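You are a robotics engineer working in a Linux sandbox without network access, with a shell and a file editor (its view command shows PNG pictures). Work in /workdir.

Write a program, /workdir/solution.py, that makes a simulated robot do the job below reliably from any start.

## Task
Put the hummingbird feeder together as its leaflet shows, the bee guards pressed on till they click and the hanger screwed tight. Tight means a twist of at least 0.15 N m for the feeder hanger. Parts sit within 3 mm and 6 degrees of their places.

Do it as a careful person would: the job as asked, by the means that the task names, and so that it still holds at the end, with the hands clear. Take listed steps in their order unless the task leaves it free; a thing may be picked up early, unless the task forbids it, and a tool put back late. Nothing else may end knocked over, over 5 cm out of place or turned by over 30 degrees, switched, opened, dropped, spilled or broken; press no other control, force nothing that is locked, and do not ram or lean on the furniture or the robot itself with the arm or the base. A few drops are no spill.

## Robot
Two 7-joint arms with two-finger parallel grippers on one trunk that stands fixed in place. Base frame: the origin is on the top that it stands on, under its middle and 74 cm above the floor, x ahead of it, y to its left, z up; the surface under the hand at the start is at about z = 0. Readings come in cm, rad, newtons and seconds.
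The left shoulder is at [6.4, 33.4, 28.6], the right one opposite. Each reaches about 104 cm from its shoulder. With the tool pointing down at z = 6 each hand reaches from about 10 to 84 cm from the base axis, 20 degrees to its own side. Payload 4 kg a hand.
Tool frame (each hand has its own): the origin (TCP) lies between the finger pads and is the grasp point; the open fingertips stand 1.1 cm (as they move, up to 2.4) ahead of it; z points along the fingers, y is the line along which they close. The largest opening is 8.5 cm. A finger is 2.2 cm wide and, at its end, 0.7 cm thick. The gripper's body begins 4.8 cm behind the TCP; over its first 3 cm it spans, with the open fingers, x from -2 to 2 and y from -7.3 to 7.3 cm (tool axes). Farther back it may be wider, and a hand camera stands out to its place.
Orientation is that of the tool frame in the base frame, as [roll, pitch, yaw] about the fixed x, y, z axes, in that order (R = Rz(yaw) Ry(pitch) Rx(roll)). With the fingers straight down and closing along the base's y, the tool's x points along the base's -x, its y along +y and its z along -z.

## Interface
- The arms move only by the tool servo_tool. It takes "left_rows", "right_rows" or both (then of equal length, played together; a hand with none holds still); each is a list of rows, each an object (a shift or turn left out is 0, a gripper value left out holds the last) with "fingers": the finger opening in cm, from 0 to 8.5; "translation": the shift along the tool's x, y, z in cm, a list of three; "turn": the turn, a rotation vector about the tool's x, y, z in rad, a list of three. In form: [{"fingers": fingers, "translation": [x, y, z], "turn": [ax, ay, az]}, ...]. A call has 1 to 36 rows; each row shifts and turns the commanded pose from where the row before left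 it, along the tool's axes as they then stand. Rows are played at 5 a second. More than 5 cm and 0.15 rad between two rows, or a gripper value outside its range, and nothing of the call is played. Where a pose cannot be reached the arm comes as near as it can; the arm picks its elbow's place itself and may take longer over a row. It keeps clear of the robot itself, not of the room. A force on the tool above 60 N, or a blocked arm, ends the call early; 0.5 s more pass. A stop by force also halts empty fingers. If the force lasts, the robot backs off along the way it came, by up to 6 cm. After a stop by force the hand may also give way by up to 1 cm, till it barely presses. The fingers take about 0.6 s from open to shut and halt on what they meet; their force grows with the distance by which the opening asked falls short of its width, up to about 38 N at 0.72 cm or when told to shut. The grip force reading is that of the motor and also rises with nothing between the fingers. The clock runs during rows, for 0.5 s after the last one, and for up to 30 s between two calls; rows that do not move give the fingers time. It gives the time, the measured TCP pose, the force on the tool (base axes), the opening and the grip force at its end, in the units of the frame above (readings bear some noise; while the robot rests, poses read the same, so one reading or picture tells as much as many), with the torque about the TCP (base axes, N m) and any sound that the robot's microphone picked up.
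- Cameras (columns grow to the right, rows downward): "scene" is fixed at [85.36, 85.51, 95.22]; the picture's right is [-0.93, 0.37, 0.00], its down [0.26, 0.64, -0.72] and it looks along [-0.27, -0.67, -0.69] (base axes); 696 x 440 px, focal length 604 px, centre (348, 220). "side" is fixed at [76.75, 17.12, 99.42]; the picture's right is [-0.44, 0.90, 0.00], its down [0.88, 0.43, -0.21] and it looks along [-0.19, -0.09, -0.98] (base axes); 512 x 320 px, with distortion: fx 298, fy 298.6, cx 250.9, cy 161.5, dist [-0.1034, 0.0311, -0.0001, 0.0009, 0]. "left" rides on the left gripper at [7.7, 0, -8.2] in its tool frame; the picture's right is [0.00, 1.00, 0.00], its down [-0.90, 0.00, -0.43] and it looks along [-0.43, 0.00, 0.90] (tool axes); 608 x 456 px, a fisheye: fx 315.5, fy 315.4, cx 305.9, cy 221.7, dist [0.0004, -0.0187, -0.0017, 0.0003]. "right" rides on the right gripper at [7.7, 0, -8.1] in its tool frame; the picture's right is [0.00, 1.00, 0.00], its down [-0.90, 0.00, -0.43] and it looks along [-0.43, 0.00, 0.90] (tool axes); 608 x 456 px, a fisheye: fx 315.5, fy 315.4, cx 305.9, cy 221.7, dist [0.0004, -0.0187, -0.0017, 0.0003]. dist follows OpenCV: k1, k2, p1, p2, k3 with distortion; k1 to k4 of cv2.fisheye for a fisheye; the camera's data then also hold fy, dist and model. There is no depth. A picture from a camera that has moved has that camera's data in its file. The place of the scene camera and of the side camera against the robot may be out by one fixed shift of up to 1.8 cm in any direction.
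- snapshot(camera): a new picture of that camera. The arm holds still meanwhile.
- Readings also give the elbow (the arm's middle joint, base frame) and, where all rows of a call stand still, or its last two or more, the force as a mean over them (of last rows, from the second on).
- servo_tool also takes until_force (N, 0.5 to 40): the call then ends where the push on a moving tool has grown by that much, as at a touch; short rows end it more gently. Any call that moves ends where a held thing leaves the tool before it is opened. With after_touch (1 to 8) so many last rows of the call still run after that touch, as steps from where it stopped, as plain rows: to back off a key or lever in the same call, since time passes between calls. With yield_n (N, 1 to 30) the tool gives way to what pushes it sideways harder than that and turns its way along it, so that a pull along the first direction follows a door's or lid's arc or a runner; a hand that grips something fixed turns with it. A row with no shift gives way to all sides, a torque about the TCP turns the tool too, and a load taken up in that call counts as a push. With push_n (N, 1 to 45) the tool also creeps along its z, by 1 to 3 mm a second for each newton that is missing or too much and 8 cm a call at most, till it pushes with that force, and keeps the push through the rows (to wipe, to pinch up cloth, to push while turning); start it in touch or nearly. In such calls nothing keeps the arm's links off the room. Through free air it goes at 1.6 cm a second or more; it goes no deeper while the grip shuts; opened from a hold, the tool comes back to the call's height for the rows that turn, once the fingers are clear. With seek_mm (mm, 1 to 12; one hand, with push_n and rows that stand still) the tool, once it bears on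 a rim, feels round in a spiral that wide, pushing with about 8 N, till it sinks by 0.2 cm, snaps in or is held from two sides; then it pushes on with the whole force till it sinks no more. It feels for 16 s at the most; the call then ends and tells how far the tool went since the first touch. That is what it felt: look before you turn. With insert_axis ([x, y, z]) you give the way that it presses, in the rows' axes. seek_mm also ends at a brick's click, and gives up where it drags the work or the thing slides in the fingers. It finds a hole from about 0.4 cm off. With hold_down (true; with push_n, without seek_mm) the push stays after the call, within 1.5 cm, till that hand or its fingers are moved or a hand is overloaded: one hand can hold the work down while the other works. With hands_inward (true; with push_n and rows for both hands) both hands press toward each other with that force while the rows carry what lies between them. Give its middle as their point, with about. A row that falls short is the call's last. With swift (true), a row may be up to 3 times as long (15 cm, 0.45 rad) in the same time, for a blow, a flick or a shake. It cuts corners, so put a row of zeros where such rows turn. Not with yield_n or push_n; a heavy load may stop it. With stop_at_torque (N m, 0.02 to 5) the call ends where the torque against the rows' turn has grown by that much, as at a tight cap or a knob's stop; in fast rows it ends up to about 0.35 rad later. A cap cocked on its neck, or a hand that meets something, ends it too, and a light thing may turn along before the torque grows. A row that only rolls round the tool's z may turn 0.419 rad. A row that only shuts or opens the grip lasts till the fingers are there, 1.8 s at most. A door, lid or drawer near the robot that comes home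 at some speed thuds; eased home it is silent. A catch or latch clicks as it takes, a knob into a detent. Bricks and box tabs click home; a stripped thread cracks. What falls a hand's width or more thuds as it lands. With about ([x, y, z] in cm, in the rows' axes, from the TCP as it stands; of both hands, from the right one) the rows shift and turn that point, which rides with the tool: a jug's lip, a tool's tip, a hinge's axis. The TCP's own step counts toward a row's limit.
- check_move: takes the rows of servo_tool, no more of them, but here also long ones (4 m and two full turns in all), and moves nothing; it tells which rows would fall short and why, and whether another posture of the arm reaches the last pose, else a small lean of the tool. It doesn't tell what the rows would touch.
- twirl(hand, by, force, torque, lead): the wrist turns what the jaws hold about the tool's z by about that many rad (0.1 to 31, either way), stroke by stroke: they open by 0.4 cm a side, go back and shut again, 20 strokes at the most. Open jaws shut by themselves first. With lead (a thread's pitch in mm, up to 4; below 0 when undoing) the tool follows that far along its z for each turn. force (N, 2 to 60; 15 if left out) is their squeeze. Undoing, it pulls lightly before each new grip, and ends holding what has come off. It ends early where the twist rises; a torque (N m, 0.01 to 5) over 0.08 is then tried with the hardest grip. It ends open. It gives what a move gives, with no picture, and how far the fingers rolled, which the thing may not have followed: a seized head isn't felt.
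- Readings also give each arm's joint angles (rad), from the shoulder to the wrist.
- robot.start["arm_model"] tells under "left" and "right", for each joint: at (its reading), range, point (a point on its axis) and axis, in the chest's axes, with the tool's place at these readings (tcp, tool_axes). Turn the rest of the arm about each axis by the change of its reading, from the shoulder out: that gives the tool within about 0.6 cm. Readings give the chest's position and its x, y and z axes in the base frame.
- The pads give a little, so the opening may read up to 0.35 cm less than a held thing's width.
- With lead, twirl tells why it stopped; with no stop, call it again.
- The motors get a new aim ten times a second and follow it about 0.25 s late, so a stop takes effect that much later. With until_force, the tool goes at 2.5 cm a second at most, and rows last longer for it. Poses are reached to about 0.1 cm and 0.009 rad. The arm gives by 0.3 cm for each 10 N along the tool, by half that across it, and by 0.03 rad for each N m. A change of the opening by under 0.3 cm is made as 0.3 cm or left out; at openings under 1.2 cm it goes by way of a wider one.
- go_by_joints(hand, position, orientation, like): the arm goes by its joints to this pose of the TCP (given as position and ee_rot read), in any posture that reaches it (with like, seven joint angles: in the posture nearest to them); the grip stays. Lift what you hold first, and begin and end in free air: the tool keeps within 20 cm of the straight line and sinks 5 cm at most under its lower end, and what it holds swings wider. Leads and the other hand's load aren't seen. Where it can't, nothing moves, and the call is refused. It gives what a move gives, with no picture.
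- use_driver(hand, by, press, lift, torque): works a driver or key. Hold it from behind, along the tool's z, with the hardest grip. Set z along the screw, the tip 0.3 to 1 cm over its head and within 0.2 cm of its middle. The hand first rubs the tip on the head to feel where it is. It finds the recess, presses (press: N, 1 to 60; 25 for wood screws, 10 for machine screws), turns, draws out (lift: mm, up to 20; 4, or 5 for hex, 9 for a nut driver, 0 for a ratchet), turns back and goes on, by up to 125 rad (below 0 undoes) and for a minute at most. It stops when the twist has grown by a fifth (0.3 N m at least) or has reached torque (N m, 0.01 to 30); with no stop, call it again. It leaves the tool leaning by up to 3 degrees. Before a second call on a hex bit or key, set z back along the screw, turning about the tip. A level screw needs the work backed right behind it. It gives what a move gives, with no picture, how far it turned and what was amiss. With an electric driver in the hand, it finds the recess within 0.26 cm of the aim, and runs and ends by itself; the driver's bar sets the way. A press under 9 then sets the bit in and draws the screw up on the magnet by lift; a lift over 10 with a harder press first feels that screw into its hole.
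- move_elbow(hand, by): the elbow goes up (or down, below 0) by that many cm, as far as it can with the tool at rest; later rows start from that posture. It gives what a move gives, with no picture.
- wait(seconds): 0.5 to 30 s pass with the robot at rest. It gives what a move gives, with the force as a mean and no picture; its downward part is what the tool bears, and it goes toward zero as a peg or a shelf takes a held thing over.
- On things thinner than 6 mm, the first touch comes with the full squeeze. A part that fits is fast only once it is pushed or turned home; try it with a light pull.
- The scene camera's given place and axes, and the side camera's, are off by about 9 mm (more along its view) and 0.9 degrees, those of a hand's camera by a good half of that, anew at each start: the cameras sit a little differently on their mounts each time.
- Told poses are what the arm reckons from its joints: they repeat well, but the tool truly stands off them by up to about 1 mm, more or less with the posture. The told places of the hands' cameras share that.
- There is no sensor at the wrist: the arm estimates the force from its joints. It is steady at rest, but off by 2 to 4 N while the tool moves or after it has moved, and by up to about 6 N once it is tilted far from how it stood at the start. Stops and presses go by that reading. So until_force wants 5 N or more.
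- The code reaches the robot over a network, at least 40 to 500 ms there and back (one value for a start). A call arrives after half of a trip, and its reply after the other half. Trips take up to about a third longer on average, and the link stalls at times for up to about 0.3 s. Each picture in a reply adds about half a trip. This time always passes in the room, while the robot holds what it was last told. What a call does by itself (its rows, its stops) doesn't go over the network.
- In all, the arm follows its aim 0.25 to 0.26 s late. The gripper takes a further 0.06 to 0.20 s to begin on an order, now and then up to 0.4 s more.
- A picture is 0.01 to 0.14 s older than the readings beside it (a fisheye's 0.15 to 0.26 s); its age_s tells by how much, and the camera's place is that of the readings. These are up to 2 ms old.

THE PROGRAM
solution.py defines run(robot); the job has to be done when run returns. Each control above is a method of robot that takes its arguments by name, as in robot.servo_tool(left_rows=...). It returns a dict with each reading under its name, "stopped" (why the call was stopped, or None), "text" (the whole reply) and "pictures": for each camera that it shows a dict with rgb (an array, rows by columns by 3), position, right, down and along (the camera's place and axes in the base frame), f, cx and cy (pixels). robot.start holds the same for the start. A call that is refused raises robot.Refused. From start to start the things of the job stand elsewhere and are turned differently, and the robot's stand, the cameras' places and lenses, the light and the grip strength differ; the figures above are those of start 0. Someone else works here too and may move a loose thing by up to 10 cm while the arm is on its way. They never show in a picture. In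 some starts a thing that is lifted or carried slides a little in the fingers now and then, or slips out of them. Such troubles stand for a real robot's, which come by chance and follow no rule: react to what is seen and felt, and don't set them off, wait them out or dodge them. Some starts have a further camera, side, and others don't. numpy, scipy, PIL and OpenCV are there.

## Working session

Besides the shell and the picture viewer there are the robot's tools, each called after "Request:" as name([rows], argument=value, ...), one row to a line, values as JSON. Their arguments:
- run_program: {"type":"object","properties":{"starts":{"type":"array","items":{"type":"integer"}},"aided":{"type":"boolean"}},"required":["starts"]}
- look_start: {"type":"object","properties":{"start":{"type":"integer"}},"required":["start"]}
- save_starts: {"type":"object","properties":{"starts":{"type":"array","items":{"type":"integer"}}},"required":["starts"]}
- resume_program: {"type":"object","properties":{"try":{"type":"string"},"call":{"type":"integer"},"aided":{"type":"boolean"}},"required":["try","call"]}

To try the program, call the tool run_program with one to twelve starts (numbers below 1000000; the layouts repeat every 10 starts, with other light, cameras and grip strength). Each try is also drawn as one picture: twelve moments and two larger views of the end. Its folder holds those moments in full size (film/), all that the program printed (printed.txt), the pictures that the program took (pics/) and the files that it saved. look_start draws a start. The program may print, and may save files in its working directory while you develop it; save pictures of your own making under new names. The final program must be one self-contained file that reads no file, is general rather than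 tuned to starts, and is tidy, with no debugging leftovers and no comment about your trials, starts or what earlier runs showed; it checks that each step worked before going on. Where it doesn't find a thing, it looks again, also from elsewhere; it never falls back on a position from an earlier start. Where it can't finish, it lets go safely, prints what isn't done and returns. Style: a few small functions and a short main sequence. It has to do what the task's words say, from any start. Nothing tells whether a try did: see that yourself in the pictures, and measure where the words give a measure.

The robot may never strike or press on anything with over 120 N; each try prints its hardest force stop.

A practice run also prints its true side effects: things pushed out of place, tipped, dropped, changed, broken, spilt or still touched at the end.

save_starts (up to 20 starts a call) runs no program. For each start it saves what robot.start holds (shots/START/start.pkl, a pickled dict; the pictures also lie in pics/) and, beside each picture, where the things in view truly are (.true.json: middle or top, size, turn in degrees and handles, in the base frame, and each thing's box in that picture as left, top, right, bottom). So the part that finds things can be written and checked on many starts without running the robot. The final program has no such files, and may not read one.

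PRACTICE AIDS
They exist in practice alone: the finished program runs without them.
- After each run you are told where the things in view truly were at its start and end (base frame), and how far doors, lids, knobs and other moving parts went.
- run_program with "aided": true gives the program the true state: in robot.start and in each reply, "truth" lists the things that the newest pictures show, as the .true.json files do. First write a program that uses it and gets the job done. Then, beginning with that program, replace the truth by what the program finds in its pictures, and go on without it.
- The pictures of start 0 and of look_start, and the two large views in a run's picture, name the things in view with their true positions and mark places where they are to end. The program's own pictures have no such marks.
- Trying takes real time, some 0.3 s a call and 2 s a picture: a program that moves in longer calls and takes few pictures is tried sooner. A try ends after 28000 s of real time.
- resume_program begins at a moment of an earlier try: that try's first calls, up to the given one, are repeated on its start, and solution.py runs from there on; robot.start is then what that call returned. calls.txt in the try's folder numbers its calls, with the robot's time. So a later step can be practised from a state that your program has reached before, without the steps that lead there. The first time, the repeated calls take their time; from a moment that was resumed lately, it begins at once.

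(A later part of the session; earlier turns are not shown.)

Request:
run_program(starts=[612499,777771,100,101,102,103,104,105,106,107,108,109], aided=false)

```text
start 612499: the program ran to its end; ended at 1374 s after 866 calls; force stops 0; side effects: none; picture: runs/046_start612499/film.png
truly, at the start (base frame, cm): nectar basin middle [49.8, -5.3, 3.4], turned 98.0 degrees; feeder cover middle [53.3, -27.8, 1.5], turned 104.0 degrees; feeder flower middle [56.3, 11.2, 0.5], turned 81.0 degrees; feeder flower middle [64.8, 6.0, 0.5], turned 99.0 degrees; feeder flower middle [49.3, 9.7, 0.5], turned 129.0 degrees; feeder flower middle [47.6, 17.5, 0.5], turned 150.0 degrees; ant moat middle [50.9, 29.4, 0.9], turned 114.0 degrees; bee guard middle [43.0, 7.3, 0.8], turned 112.0 degrees; bee guard middle [42.9, 19.5, 0.8], turned 89.0 degrees; bee guard middle [36.5, 8.4, 0.8], turned 121.0 degrees; bee guard middle [37.6, 20.2, 0.8], turned 85.0 degrees; feeder hanger middle [29.0, 24.5, 5.3], turned 74.0 degrees; feeder leaflet middle [20.5, -3.6, 13.3], turned 82.0 degrees
truly, at the end (base frame, cm): nectar basin middle [48.6, -5.6, 3.4], turned 77.0 degrees; feeder cover middle [48.5, -5.6, 4.3], turned 84.0 degrees; feeder flower middle [44.5, -8.8, 4.5], turned 81.0 degrees; feeder flower middle [51.7, -9.6, 4.5], turned 82.0 degrees; feeder flower middle [45.2, -1.6, 4.5], turned 84.0 degrees; feeder flower middle [52.5, -2.4, 4.5], turned 159.0 degrees; ant moat middle [48.5, -5.7, 6.0], turned 95.0 degrees; bee guard middle [52.6, -2.3, 5.5], turned 92.0 degrees; bee guard middle [51.8, -9.6, 5.5], turned 69.0 degrees; bee guard middle [44.5, -8.9, 5.5], turned 101.0 degrees; bee guard middle [45.2, -1.6, 5.5], turned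 63.0 degrees; feeder hanger middle [48.6, -5.6, 10.9], turned 46.0 degrees; pulp cup middle [32.0, -56.2, 3.5], turned 90.0 degrees; juice cup middle [34.5, -66.8, 3.5], turned 90.0 degrees; juicer auger middle [15.5, -55.8, 3.5], turned 90.0 degrees; feeder leaflet middle [20.5, -3.6, 13.3], turned 82.0 degrees
put_all: the ant moat is not where it was
The feeder is put together.

start 777771: the program ran to its end; ended at 1492 s after 927 calls; force stops 0; side effects: none; picture: runs/046_start777771/film.png
truly, at the start (base frame, cm): nectar basin middle [41.9, -7.2, 3.4], turned 82.0 degrees; feeder cover middle [45.3, -33.4, 1.5], turned 91.0 degrees; feeder flower middle [56.2, -1.2, 0.5], turned 89.0 degrees; feeder flower middle [59.0, 8.7, 0.5], turned 125.0 degrees; feeder flower middle [51.5, 8.4, 0.5], turned 107.0 degrees; feeder flower middle [45.4, 6.5, 0.5], turned 171.0 degrees; ant moat middle [46.2, 30.1, 0.9], turned 97.0 degrees; bee guard middle [34.3, 5.5, 0.8], turned 127.0 degrees; bee guard middle [48.4, 21.7, 0.8], turned 91.0 degrees; bee guard middle [39.2, 3.6, 0.8], turned 81.0 degrees; bee guard middle [35.9, 15.6, 0.8], turned 86.0 degrees; feeder hanger middle [36.9, 22.0, 5.3], turned 124.0 degrees; feeder leaflet middle [18.5, -3.2, 13.3], turned 94.0 degrees
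truly, at the end (base frame, cm): nectar basin middle [41.0, -9.7, 3.4], turned 49.0 degrees; feeder cover middle [41.0, -9.6, 4.3], turned 58.0 degrees; feeder flower middle [39.8, -4.6, 4.5], turned 58.0 degrees; feeder flower middle [42.2, -14.7, 4.5], turned 60.0 degrees; feeder flower middle [35.9, -10.8, 4.5], turned 52.0 degrees; feeder flower middle [46.0, -8.5, 4.5], turned 130.0 degrees; ant moat middle [41.0, -9.7, 6.0], turned 64.0 degrees; bee guard middle [35.9, -10.8, 5.5], turned 93.0 degrees; bee guard middle [46.0, -8.5, 5.5], turned 56.0 degrees; bee guard middle [42.1, -14.7, 5.5], turned 45.0 degrees; bee guard middle [39.8, -4.6, 5.5], turned 51.0 degrees; feeder hanger middle [41.0, -9.7, 10.9], turned 79.0 degrees; pulp cup middle [32.0, -56.2, 3.5], turned 90.0 degrees; juice cup middle [34.5, -66.8, 3.5], turned 90.0 degrees; juicer auger middle [15.5, -55.8, 3.5], turned 90.0 degrees
put_cover: the cover is not where it was
put_all: there is no room for the bee guard
The feeder is put together.

start 100: the program ran to its end; ended at 1239 s after 943 calls; force stops 0; side effects: none; picture: runs/046_start100/film.png
truly, at the start (base frame, cm): nectar basin middle [48.4, -3.8, 3.4], turned 78.0 degrees; feeder cover middle [52.0, -30.1, 1.5], turned 67.0 degrees; feeder flower middle [61.5, 9.1, 0.5], turned 98.0 degrees; feeder flower middle [54.7, 10.4, 0.5], turned 92.0 degrees; feeder flower middle [47.1, 9.4, 0.5], turned 144.0 degrees; feeder flower middle [48.3, 19.5, 0.5], turned 160.0 degrees; ant moat middle [57.2, 28.9, 0.9], turned 92.0 degrees; bee guard middle [37.3, 3.4, 0.8], turned 86.0 degrees; bee guard middle [39.9, 22.0, 0.8], turned 94.0 degrees; bee guard middle [35.8, 13.3, 0.8], turned 87.0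 degrees; bee guard middle [39.1, 14.6, 0.8], turned 77.0 degrees; feeder hanger middle [40.1, 28.3, 5.3], turned 86.0 degrees; feeder leaflet middle [21.2, 2.5, 13.3], turned 96.0 degrees
truly, at the end (base frame, cm): nectar basin middle [48.4, -3.7, 3.4], turned 78.0 degrees; feeder cover middle [48.5, -3.7, 4.3], turned 68.0 degrees; feeder flower middle [50.5, -8.6, 4.5], turned 65.0 degrees; feeder flower middle [43.7, -5.6, 4.5], turned 65.0 degrees; feeder flower middle [53.3, -1.7, 4.5], turned 140.0 degrees; feeder flower middle [46.5, 1.2, 4.5], turned 141.0 degrees; ant moat middle [57.2, 28.9, 0.9], turned 92.0 degrees; bee guard middle [46.5, 1.1, 5.6], turned 86.0 degrees; bee guard middle [35.4, 28.6, 0.8], turned 98.0 degrees; bee guard middle [43.7, -5.6, 5.6], turned 88.0 degrees; bee guard middle [53.3, -1.6, 5.6], turned 77.0 degrees; feeder hanger middle [40.1, 28.3, 5.3], turned 86.0 degrees; feeder leaflet middle [21.2, 2.5, 13.3], turned 96.0 degrees; pulp cup middle [32.0, -56.2, 3.5], turned 90.0 degrees; juice cup middle [34.5, -66.8, 3.5], turned 90.0 degrees; juicer auger middle [15.5, -55.8, 3.5], turned 90.0 degrees
put_all: the bee guard is not where it was
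put_all: there is no room for the bee guard
put_all: there is no room for the bee guard
put_all: there is no room for the bee guard
put_all: there is no room for the bee guard
put_all: there is no room for the bee guard
put_all: there is no room for the bee guard
put_all: there is no room for the bee guard
put_all: there is no room for the bee guard
put_all: there is no room for the bee guard
put_all: there is no room for the bee guard
put_all: there is no room for the bee guard
put_all: there is no room for the bee guard
put_all: there is no room for the bee guard
put_all: there is no room for the bee guard
put_all: there is no room for the bee guard
Not done: bee guards on the posts; bee guard 1 pressed home; bee guard 2 pressed home; bee guard 3 pressed home; bee guard 4 pressed home; ant moat on the stud; hanger on the stud; hanger screwed tight; left arm out of the way

start 101: the program ran to its end; ended at 1272 s after 895 calls; force stops 0; side effects: none; picture: runs/046_start101/film.png
truly, at the start (base frame, cm): nectar basin middle [41.9, -7.2, 3.4], turned 82.0 degrees; feeder cover middle [45.3, -33.5, 1.5], turned 91.0 degrees; feeder flower middle [56.2, -1.2, 0.5], turned 89.0 degrees; feeder flower middle [59.0, 8.7, 0.5], turned 125.0 degrees; feeder flower middle [51.5, 8.4, 0.5], turned 107.0 degrees; feeder flower middle [45.4, 6.5, 0.5], turned 171.0 degrees; ant moat middle [46.2, 30.0, 0.9], turned 97.0 degrees; bee guard middle [34.3, 5.5, 0.8], turned 127.0 degrees; bee guard middle [48.4, 21.6, 0.8], turned 91.0 degrees; bee guard middle [39.2, 3.5, 0.8], turned 81.0 degrees; bee guard middle [35.9, 15.6, 0.8], turned 86.0 degrees; feeder hanger middle [36.9, 22.0, 5.3], turned 124.0 degrees; feeder leaflet middle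 [18.5, -3.2, 13.3], turned 94.0 degrees
truly, at the end (base frame, cm): nectar basin middle [43.6, -8.4, 3.4], turned 51.0 degrees; feeder cover middle [43.7, -8.4, 4.3], turned 65.0 degrees; feeder flower middle [45.5, -13.3, 4.5], turned 66.0 degrees; feeder flower middle [38.9, -10.3, 4.5], turned 65.0 degrees; feeder flower middle [48.5, -6.7, 4.5], turned 63.0 degrees; feeder flower middle [41.9, -3.6, 4.5], turned 138.0 degrees; ant moat middle [43.7, -8.4, 6.0], turned 65.0 degrees; bee guard middle [45.5, -13.3, 5.5], turned 95.0 degrees; bee guard middle [48.6, -6.6, 5.5], turned 59.0 degrees; bee guard middle [41.9, -3.6, 5.5], turned 50.0 degrees; bee guard middle [38.8, -10.2, 5.5], turned 54.0 degrees; feeder hanger middle [43.6, -8.4, 10.9], turned 81.0 degrees; pulp cup middle [32.0, -56.2, 3.5], turned 90.0 degrees; juice cup middle [34.5, -66.8, 3.5], turned 90.0 degrees; juicer auger middle [15.5, -55.8, 3.5], turned 90.0 degrees
put_all: the flower is not where it was
The feeder is put together.

start 102: the program ran to its end; ended at 1130 s after 864 calls; force stops 0; side effects: none; picture: runs/046_start102/film.png
truly, at the start (base frame, cm): nectar basin middle [45.4, -2.8, 3.4], turned 98.0 degrees; feeder cover middle [43.0, -29.5, 1.5], turned 79.0 degrees; feeder flower middle [61.0, 1.0, 0.5], turned 63.0 degrees; feeder flower middle [58.5, 12.7, 0.5], turned 137.0 degrees; feeder flower middle [50.7, 10.9, 0.5], turned 113.0 degrees; feeder flower middle [47.3, 17.8, 0.5], turned 154.0 degrees; ant moat middle [59.1, 26.4, 0.9], turned 81.0 degrees; bee guard middle [44.9, 8.5, 0.8], turned 119.0 degrees; bee guard middle [41.0, 16.0, 0.8], turned 112.0 degrees; bee guard middle [37.7, 12.2, 0.8], turned 95.0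 degrees; bee guard middle [35.2, 20.0, 0.8], turned 109.0 degrees; feeder hanger middle [42.8, 30.3, 5.3], turned 112.0 degrees; pulp cup middle [32.0, -56.2, 3.5], turned 90.0 degrees; feeder leaflet middle [22.3, 6.4, 13.3], turned 90.0 degrees; juice cup middle [34.5, -66.8, 3.5], turned 90.0 degrees
truly, at the end (base frame, cm): nectar basin middle [45.4, -1.8, 3.4], turned 71.0 degrees; feeder cover middle [45.5, -1.8, 4.3], turned 51.0 degrees; feeder flower middle [40.4, -2.4, 4.5], turned 53.0 degrees; feeder flower middle [50.6, -1.3, 4.5], turned 124.0 degrees; feeder flower middle [45.0, 3.3, 4.5], turned 50.0 degrees; feeder flower middle [46.1, -7.0, 4.5], turned 123.0 degrees; ant moat middle [45.4, -1.8, 6.0], turned 54.0 degrees; bee guard middle [44.9, 3.3, 5.5], turned 90.0 degrees; bee guard middle [46.0, -7.0, 5.5], turned 85.0 degrees; bee guard middle [40.3, -2.4, 5.5], turned 70.0 degrees; bee guard middle [50.6, -1.3, 5.5], turned 83.0 degrees; feeder hanger middle [45.4, -1.8, 10.9], turned 74.0 degrees; pulp cup middle [32.0, -56.2, 3.5], turned 90.0 degrees; feeder leaflet middle [22.3, 6.4, 13.3], turned 90.0 degrees; juice cup middle [34.5, -66.8, 3.5], turned 90.0 degrees; juicer auger middle [15.5, -55.8, 3.5], turned 90.0 degrees
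put_all: the flower is not where it was
The feeder is put together.

start 103: the program ran to its end; ended at 1128 s after 853 calls; force stops 0; side effects: none; picture: runs/046_start103/film.png
truly, at the start (base frame, cm): nectar basin middle [46.9, -4.2, 3.4], turned 98.0 degrees; feeder cover middle [50.9, -29.6, 1.5], turned 99.0 degrees; feeder flower middle [59.1, 5.9, 0.5], turned 99.0 degrees; feeder flower middle [64.8, 12.3, 0.5], turned 110.0 degrees; feeder flower middle [48.2, 9.6, 0.5], turned 134.0 degrees; feeder flower middle [54.9, 13.0, 0.5], turned 121.0 degrees; ant moat middle [48.7, 25.1, 0.9], turned 123.0 degrees; bee guard middle [53.3, 7.3, 0.8], turned 70.0 degrees; bee guard middle [40.5, 14.9, 0.8], turned 109.0 degrees; bee guard middle [35.4, 14.1, 0.8], turned 123.0 degrees; bee guard middle [35.5, 6.7, 0.8], turned 73.0 degrees; feeder hanger middle [34.7, 27.6, 5.3], turned 90.0 degrees; feeder leaflet middle [21.3, -2.1, 13.3], turned 91.0 degrees
truly, at the end (base frame, cm): nectar basin middle [45.8, -3.9, 3.4], turned 78.0 degrees; feeder cover middle [45.7, -3.8, 4.3], turned 80.0 degrees; feeder flower middle [41.5, -6.8, 4.5], turned 81.0 degrees; feeder flower middle [48.6, -8.1, 4.5], turned 79.0 degrees; feeder flower middle [50.0, -1.0, 4.5], turned 79.0 degrees; feeder flower middle [42.8, 0.4, 4.5], turned 80.0 degrees; ant moat middle [45.8, -3.9, 6.0], turned 103.0 degrees; bee guard middle [48.7, -8.1, 5.5], turned 56.0 degrees; bee guard middle [41.4, -6.8, 5.5], turned 89.0 degrees; bee guard middle [42.8, 0.4, 5.5], turned 102.0 degrees; bee guard middle [50.0, -0.9, 5.5], turned 52.0 degrees; feeder hanger middle [45.8, -3.9, 10.9], turned 61.0 degrees; pulp cup middle [32.0, -56.2, 3.5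], turned 90.0 degrees; juice cup middle [34.5, -66.8, 3.5], turned 90.0 degrees; juicer auger middle [15.5, -55.8, 3.5], turned 90.0 degrees
put_all: the left hand was stopped: stopped in row 2 (left hand): the held thing left the tool; the commanded pose is now the measured one
The feeder is put together.

start 104: the program ran to its end; ended at 1052 s after 859 calls; force stops 0; side effects: none; picture: runs/046_start104/film.png
truly, at the start (base frame, cm): nectar basin middle [45.6, -4.7, 3.4], turned 98.0 degrees; feeder cover middle [47.5, -29.9, 1.5], turned 62.0 degrees; feeder flower middle [59.5, 7.7, 0.5], turned 115.0 degrees; feeder flower middle [59.1, 14.5, 0.5], turned 116.0 degrees; feeder flower middle [50.2, 8.6, 0.5], turned 130.0 degrees; feeder flower middle [48.6, 15.9, 0.5], turned 126.0 degrees; ant moat middle [55.4, 27.4, 0.9], turned 122.0 degrees; bee guard middle [42.8, 6.5, 0.8], turned 78.0 degrees; bee guard middle [39.7, 12.6, 0.8], turned 109.0 degrees; bee guard middle [31.7, 9.8, 0.8], turned 117.0 degrees; bee guard middle [36.0, 9.9, 0.8], turned 75.0 degrees; feeder hanger middle [32.6, 21.3, 5.3], turned 90.0 degrees; feeder leaflet middle [17.3, 4.8, 13.3], turned 86.0 degrees
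truly, at the end (base frame, cm): nectar basin middle [45.7, -4.1, 3.4], turned 75.0 degrees; feeder cover middle [45.8, -4.0, 4.3], turned 40.0 degrees; feeder flower middle [40.6, -3.7, 4.5], turned 113.0 degrees; feeder flower middle [46.1, 1.1, 4.5], turned 113.0 degrees; feeder flower middle [45.3, -9.2, 4.5], turned 116.0 degrees; feeder flower middle [50.9, -4.4, 4.5], turned 113.0 degrees; ant moat middle [45.7, -4.1, 6.0], turned 100.0 degrees; bee guard middle [50.9, -4.5, 5.5], turned 54.0 degrees; bee guard middle [40.6, -3.6, 5.5], turned 86.0 degrees; bee guard middle [46.2, 1.1, 5.5], turned 95.0 degrees; bee guard middle [45.3, -9.2, 5.5], turned 52.0 degrees; feeder hanger middle [45.7, -4.1, 10.9], turned 57.0 degrees; pulp cup middle [32.0, -56.2, 3.5], turned 90.0 degrees; juice cup middle [34.5, -66.8, 3.5], turned 90.0 degrees; juicer auger middle [15.5, -55.8, 3.5], turned 90.0 degrees; feeder leaflet middle [17.3, 4.8, 13.3], turned 86.0 degrees
put_all: the flower is not where it was
The feeder is put together.

start 105: the program ran to its end; ended at 1158 s after 798 calls; force stops 0; side effects: none; picture: runs/046_start105/film.png
truly, at the start (base frame, cm): nectar basin middle [47.9, -4.2, 3.4], turned 61.0 degrees; feeder cover middle [45.6, -31.2, 1.5], turned 119.0 degrees; feeder flower middle [56.2, 10.0, 0.5], turned 83.0 degrees; feeder flower middle [58.6, 21.6, 0.5], turned 112.0 degrees; feeder flower middle [46.1, 10.8, 0.5], turned 128.0 degrees; feeder flower middle [46.0, 17.9, 0.5], turned 127.0 degrees; ant moat middle [48.5, 26.0, 0.9], turned 113.0 degrees; bee guard middle [40.1, 9.8, 0.8], turned 105.0 degrees; bee guard middle [37.8, 21.5, 0.8], turned 109.0 degrees; bee guard middle [33.5,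 5.6, 0.8], turned 68.0 degrees; bee guard middle [32.4, 11.5, 0.8], turned 106.0 degrees; feeder hanger middle [40.8, 30.6, 5.3], turned 74.0 degrees; feeder leaflet middle [17.7, -0.8, 13.3], turned 96.0 degrees
truly, at the end (base frame, cm): nectar basin middle [47.4, -3.8, 3.4], turned 38.0 degrees; feeder cover middle [47.4, -3.8, 4.3], turned 89.0 degrees; feeder flower middle [51.1, -0.3, 4.5], turned 87.0 degrees; feeder flower middle [50.9, -7.6, 4.5], turned 88.0 degrees; feeder flower middle [43.8, -0.1, 4.5], turned 89.0 degrees; feeder flower middle [43.6, -7.4, 4.5], turned 90.0 degrees; ant moat middle [47.3, -3.8, 6.0], turned 90.0 degrees; bee guard middle [43.6, -7.4, 5.5], turned 80.0 degrees; bee guard middle [51.1, -0.2, 5.5], turned 85.0 degrees; bee guard middle [43.8, 0.0, 5.5], turned 43.0 degrees; bee guard middle [51.0, -7.5, 5.5], turned 83.0 degrees; feeder hanger middle [47.4, -3.8, 10.9], turned 39.0 degrees; pulp cup middle [32.0, -56.2, 3.5], turned 90.0 degrees; juice cup middle [34.5, -66.8, 3.5], turned 90.0 degrees; juicer auger middle [15.5, -55.8, 3.5], turned 90.0 degrees
The feeder is put together.

start 106: the program ran to its end; ended at 1123 s after 824 calls; force stops 0; side effects: none; picture: runs/046_start106/film.png
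truly, at the start (base frame, cm): nectar basin middle [45.7, -3.2, 3.4], turned 90.0 degrees; feeder cover middle [50.3, -31.0, 1.5], turned 124.0 degrees; feeder flower middle [64.8, 1.3, 0.5], turned 115.0 degrees; feeder flower middle [63.5, 18.2, 0.5], turned 111.0 degrees; feeder flower middle [56.0, 11.6, 0.5], turned 131.0 degrees; feeder flower middle [54.5, 20.5, 0.5], turned 141.0 degrees; ant moat middle [47.9, 28.4, 0.9], turned 81.0 degrees; bee guard middle [34.3, 3.7, 0.8], turned 66.0 degrees; bee guard middle [43.2, 19.2, 0.8], turned 118.0 degrees; bee guard middle [35.9, 10.4, 0.8], turned 82.0 degrees; bee guard middle [47.2, 11.4, 0.8], turned 58.0 degrees; feeder hanger middle [40.8, 25.7, 5.3], turned 77.0 degrees; feeder leaflet middle [16.2, 3.8, 13.3], turned 88.0 degrees
truly, at the end (base frame, cm): nectar basin middle [46.7, -4.0, 3.4], turned 65.0 degrees; feeder cover middle [46.7, -4.0, 4.3], turned 99.0 degrees; feeder flower middle [50.9, -7.1, 4.5], turned 101.0 degrees; feeder flower middle [43.7, -8.2, 4.5], turned 100.0 degrees; feeder flower middle [42.6, -1.0, 4.5], turned 101.0 degrees; feeder flower middle [49.8, 0.1, 4.5], turned 101.0 degrees; ant moat middle [46.8, -4.1, 6.0], turned 55.0 degrees; bee guard middle [50.9, -7.1, 5.5], turned 40.0 degrees; bee guard middle [49.8, 0.2, 5.5], turned 93.0 degrees; bee guard middle [43.7, -8.2, 5.5], turned 56.0 degrees; bee guard middle [42.5, -1.0, 5.5], turned 33.0 degrees; feeder hanger middle [46.7, -4.0, 10.9], turned 30.0 degrees; pulp cup middle [32.0, -56.2, 3.5], turned 90.0 degrees; juice cup middle [34.5, -66.8, 3.5], turned 90.0 degrees; juicer auger middle [15.5, -55.8, 3.5], turned 90.0 degrees
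The feeder is put together.

start 107: the program ran to its end; ended at 1187 s after 947 calls; force stops 0; side effects: none; picture: runs/046_start107/film.png
truly, at the start (base frame, cm): nectar basin middle [45.5, -5.7, 3.4], turned 68.0 degrees; feeder cover middle [53.4, -28.8, 1.5], turned 87.0 degrees; feeder flower middle [65.9, 5.1, 0.5], turned 104.0 degrees; feeder flower middle [59.1, 17.9, 0.5], turned 122.0 degrees; feeder flower middle [57.4, 9.7, 0.5], turned 155.0 degrees; feeder flower middle [46.9, 14.5, 0.5], turned 127.0 degrees; ant moat middle [50.0, 31.0, 0.9], turned 80.0 degrees; bee guard middle [41.0, 9.5, 0.8], turned 94.0 degrees; bee guard middle [48.1, 6.6, 0.8], turned 88.0 degrees; bee guard middle [36.5, 9.9, 0.8], turned 88.0 degrees; bee guard middle [40.5, 17.3, 0.8], turned 93.0 degrees; feeder hanger middle [39.5, 21.9, 5.3], turned 78.0 degrees; feeder leaflet middle [20.1, 0.2, 13.3], turned 91.0 degrees
truly, at the end (base frame, cm): nectar basin middle [46.5, -5.4, 3.4], turned 28.0 degrees; feeder cover middle [46.6, -5.5, 4.3], turned 47.0 degrees; feeder flower middle [46.7, -10.7, 4.5], turned 46.0 degrees; feeder flower middle [41.3, -5.6, 4.5], turned 49.0 degrees; feeder flower middle [46.4, -0.3, 4.5], turned 119.0 degrees; feeder flower middle [51.8, -5.3, 4.5], turned 118.0 degrees; ant moat middle [46.5, -5.5, 6.0], turned 39.0 degrees; bee guard middle [51.8, -5.3, 5.5], turned 54.0 degrees; bee guard middle [46.7, -10.7, 5.5], turned 47.0 degrees; bee guard middle [41.4, -5.6, 5.5], turned 48.0 degrees; bee guard middle [46.4, -0.3, 5.5], turned 54.0 degrees; feeder hanger middle [46.5, -5.4, 10.9], turned 26.0 degrees; pulp cup middle [32.0, -56.2, 3.5], turned 90.0 degrees; juice cup middle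 [34.5, -66.8, 3.5], turned 90.0 degrees; juicer auger middle [15.5, -55.8, 3.5], turned 90.0 degrees
put_all: the bee guard does not go down
The feeder is put together.

start 108: the program ran to its end; ended at 1200 s after 904 calls; force stops 0; side effects: none; picture: runs/046_start108/film.png
truly, at the start (base frame, cm): nectar basin middle [47.8, -5.4, 3.4], turned 122.0 degrees; feeder cover middle [44.8, -29.9, 1.5], turned 106.0 degrees; feeder flower middle [55.8, 10.5, 0.5], turned 89.0 degrees; feeder flower middle [54.4, 17.9, 0.5], turned 115.0 degrees; feeder flower middle [47.8, 10.9, 0.5], turned 123.0 degrees; feeder flower middle [46.9, 19.5, 0.5], turned 132.0 degrees; ant moat middle [63.3, 16.2, 0.9], turned 66.0 degrees; bee guard middle [42.3, 13.1, 0.8], turned 115.0 degrees; bee guard middle [33.3, 14.3, 0.8], turned 64.0 degrees; bee guard middle [34.0, -1.1, 0.8], turned 97.0 degrees; bee guard middle [31.3, 20.0, 0.8], turned 66.0 degrees; feeder hanger middle [41.4, 26.8, 5.3], turned 123.0 degrees; feeder leaflet middle [19.6, -6.3, 13.3], turned 93.0 degrees
truly, at the end (base frame, cm): nectar basin middle [47.7, -3.9, 3.4], turned 92.0 degrees; feeder cover middle [47.8, -3.9, 4.3], turned 84.0 degrees; feeder flower middle [51.1, -7.9, 4.5], turned 83.0 degrees; feeder flower middle [43.8, -7.1, 4.5], turned 83.0 degrees; feeder flower middle [51.9, -0.6, 4.5], turned 83.0 degrees; feeder flower middle [44.6, 0.2, 4.5], turned 85.0 degrees; ant moat middle [47.8, -3.9, 6.0], turned 34.0 degrees; bee guard middle [51.9, -0.6, 5.5], turned 83.0 degrees; bee guard middle [43.7, -7.1, 5.5], turned 34.0 degrees; bee guard middle [44.6, 0.2, 5.5], turned 67.0 degrees; bee guard middle [51.1, -8.0, 5.5], turned 37.0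 degrees; feeder hanger middle [47.7, -3.9, 10.9], turned 79.0 degrees; pulp cup middle [32.0, -56.2, 3.5], turned 90.0 degrees; juice cup middle [34.5, -66.8, 3.5], turned 90.0 degrees; feeder leaflet middle [19.6, -6.3, 13.3], turned 93.0 degrees; juicer auger middle [15.5, -55.8, 3.5], turned 90.0 degrees
put_all: the flower has shifted in the fingers
The feeder is put together.

start 109: the program ran to its end; ended at 1124 s after 880 calls; force stops 0; side effects: none; picture: runs/046_start109/film.png
truly, at the start (base frame, cm): nectar basin middle [49.8, -5.3, 3.4], turned 98.0 degrees; feeder cover middle [53.3, -27.8, 1.5], turned 104.0 degrees; feeder flower middle [56.3, 11.2, 0.5], turned 81.0 degrees; feeder flower middle [64.8, 6.0, 0.5], turned 99.0 degrees; feeder flower middle [49.3, 9.7, 0.5], turned 129.0 degrees; feeder flower middle [47.6, 17.5, 0.5], turned 150.0 degrees; ant moat middle [50.9, 29.4, 0.9], turned 114.0 degrees; bee guard middle [43.0, 7.3, 0.8], turned 112.0 degrees; bee guard middle [42.9, 19.5, 0.8], turned 89.0 degrees; bee guard middle [36.5, 8.4, 0.8], turned 121.0 degrees; bee guard middle [37.6, 20.2, 0.8], turned 85.0 degrees; feeder hanger middle [29.0, 24.5, 5.3], turned 74.0 degrees; feeder leaflet middle [20.5, -3.6, 13.3], turned 82.0 degrees
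truly, at the end (base frame, cm): nectar basin middle [49.1, -5.4, 3.4], turned 60.0 degrees; feeder cover middle [49.1, -5.4, 4.3], turned 69.0 degrees; feeder flower middle [47.0, -0.6, 4.5], turned 76.0 degrees; feeder flower middle [44.4, -7.4, 4.5], turned 62.0 degrees; feeder flower middle [51.2, -10.1, 4.5], turned 79.0 degrees; feeder flower middle [53.9, -3.3, 4.5], turned 148.0 degrees; ant moat middle [49.0, -5.5, 6.0], turned 75.0 degrees; bee guard middle [46.9, -0.6, 5.5], turned 78.0 degrees; bee guard middle [53.8, -3.2, 5.5], turned 55.0 degrees; bee guard middle [51.2, -10.1, 5.5], turned 87.0 degrees; bee guard middle [44.3, -7.5, 5.5], turned 50.0 degrees; feeder hanger middle [49.1, -5.4, 10.9], turned 26.0 degrees; pulp cup middle [32.0, -56.2, 3.5], turned 90.0 degrees; juice cup middle [34.5, -66.8, 3.5], turned 90.0 degrees; juicer auger middle [15.5, -55.8, 3.5], turned 90.0 degrees; feeder leaflet middle [20.5, -3.6, 13.3], turned 82.0 degrees
put_all: the flower is not where it was
The feeder is put together.
```

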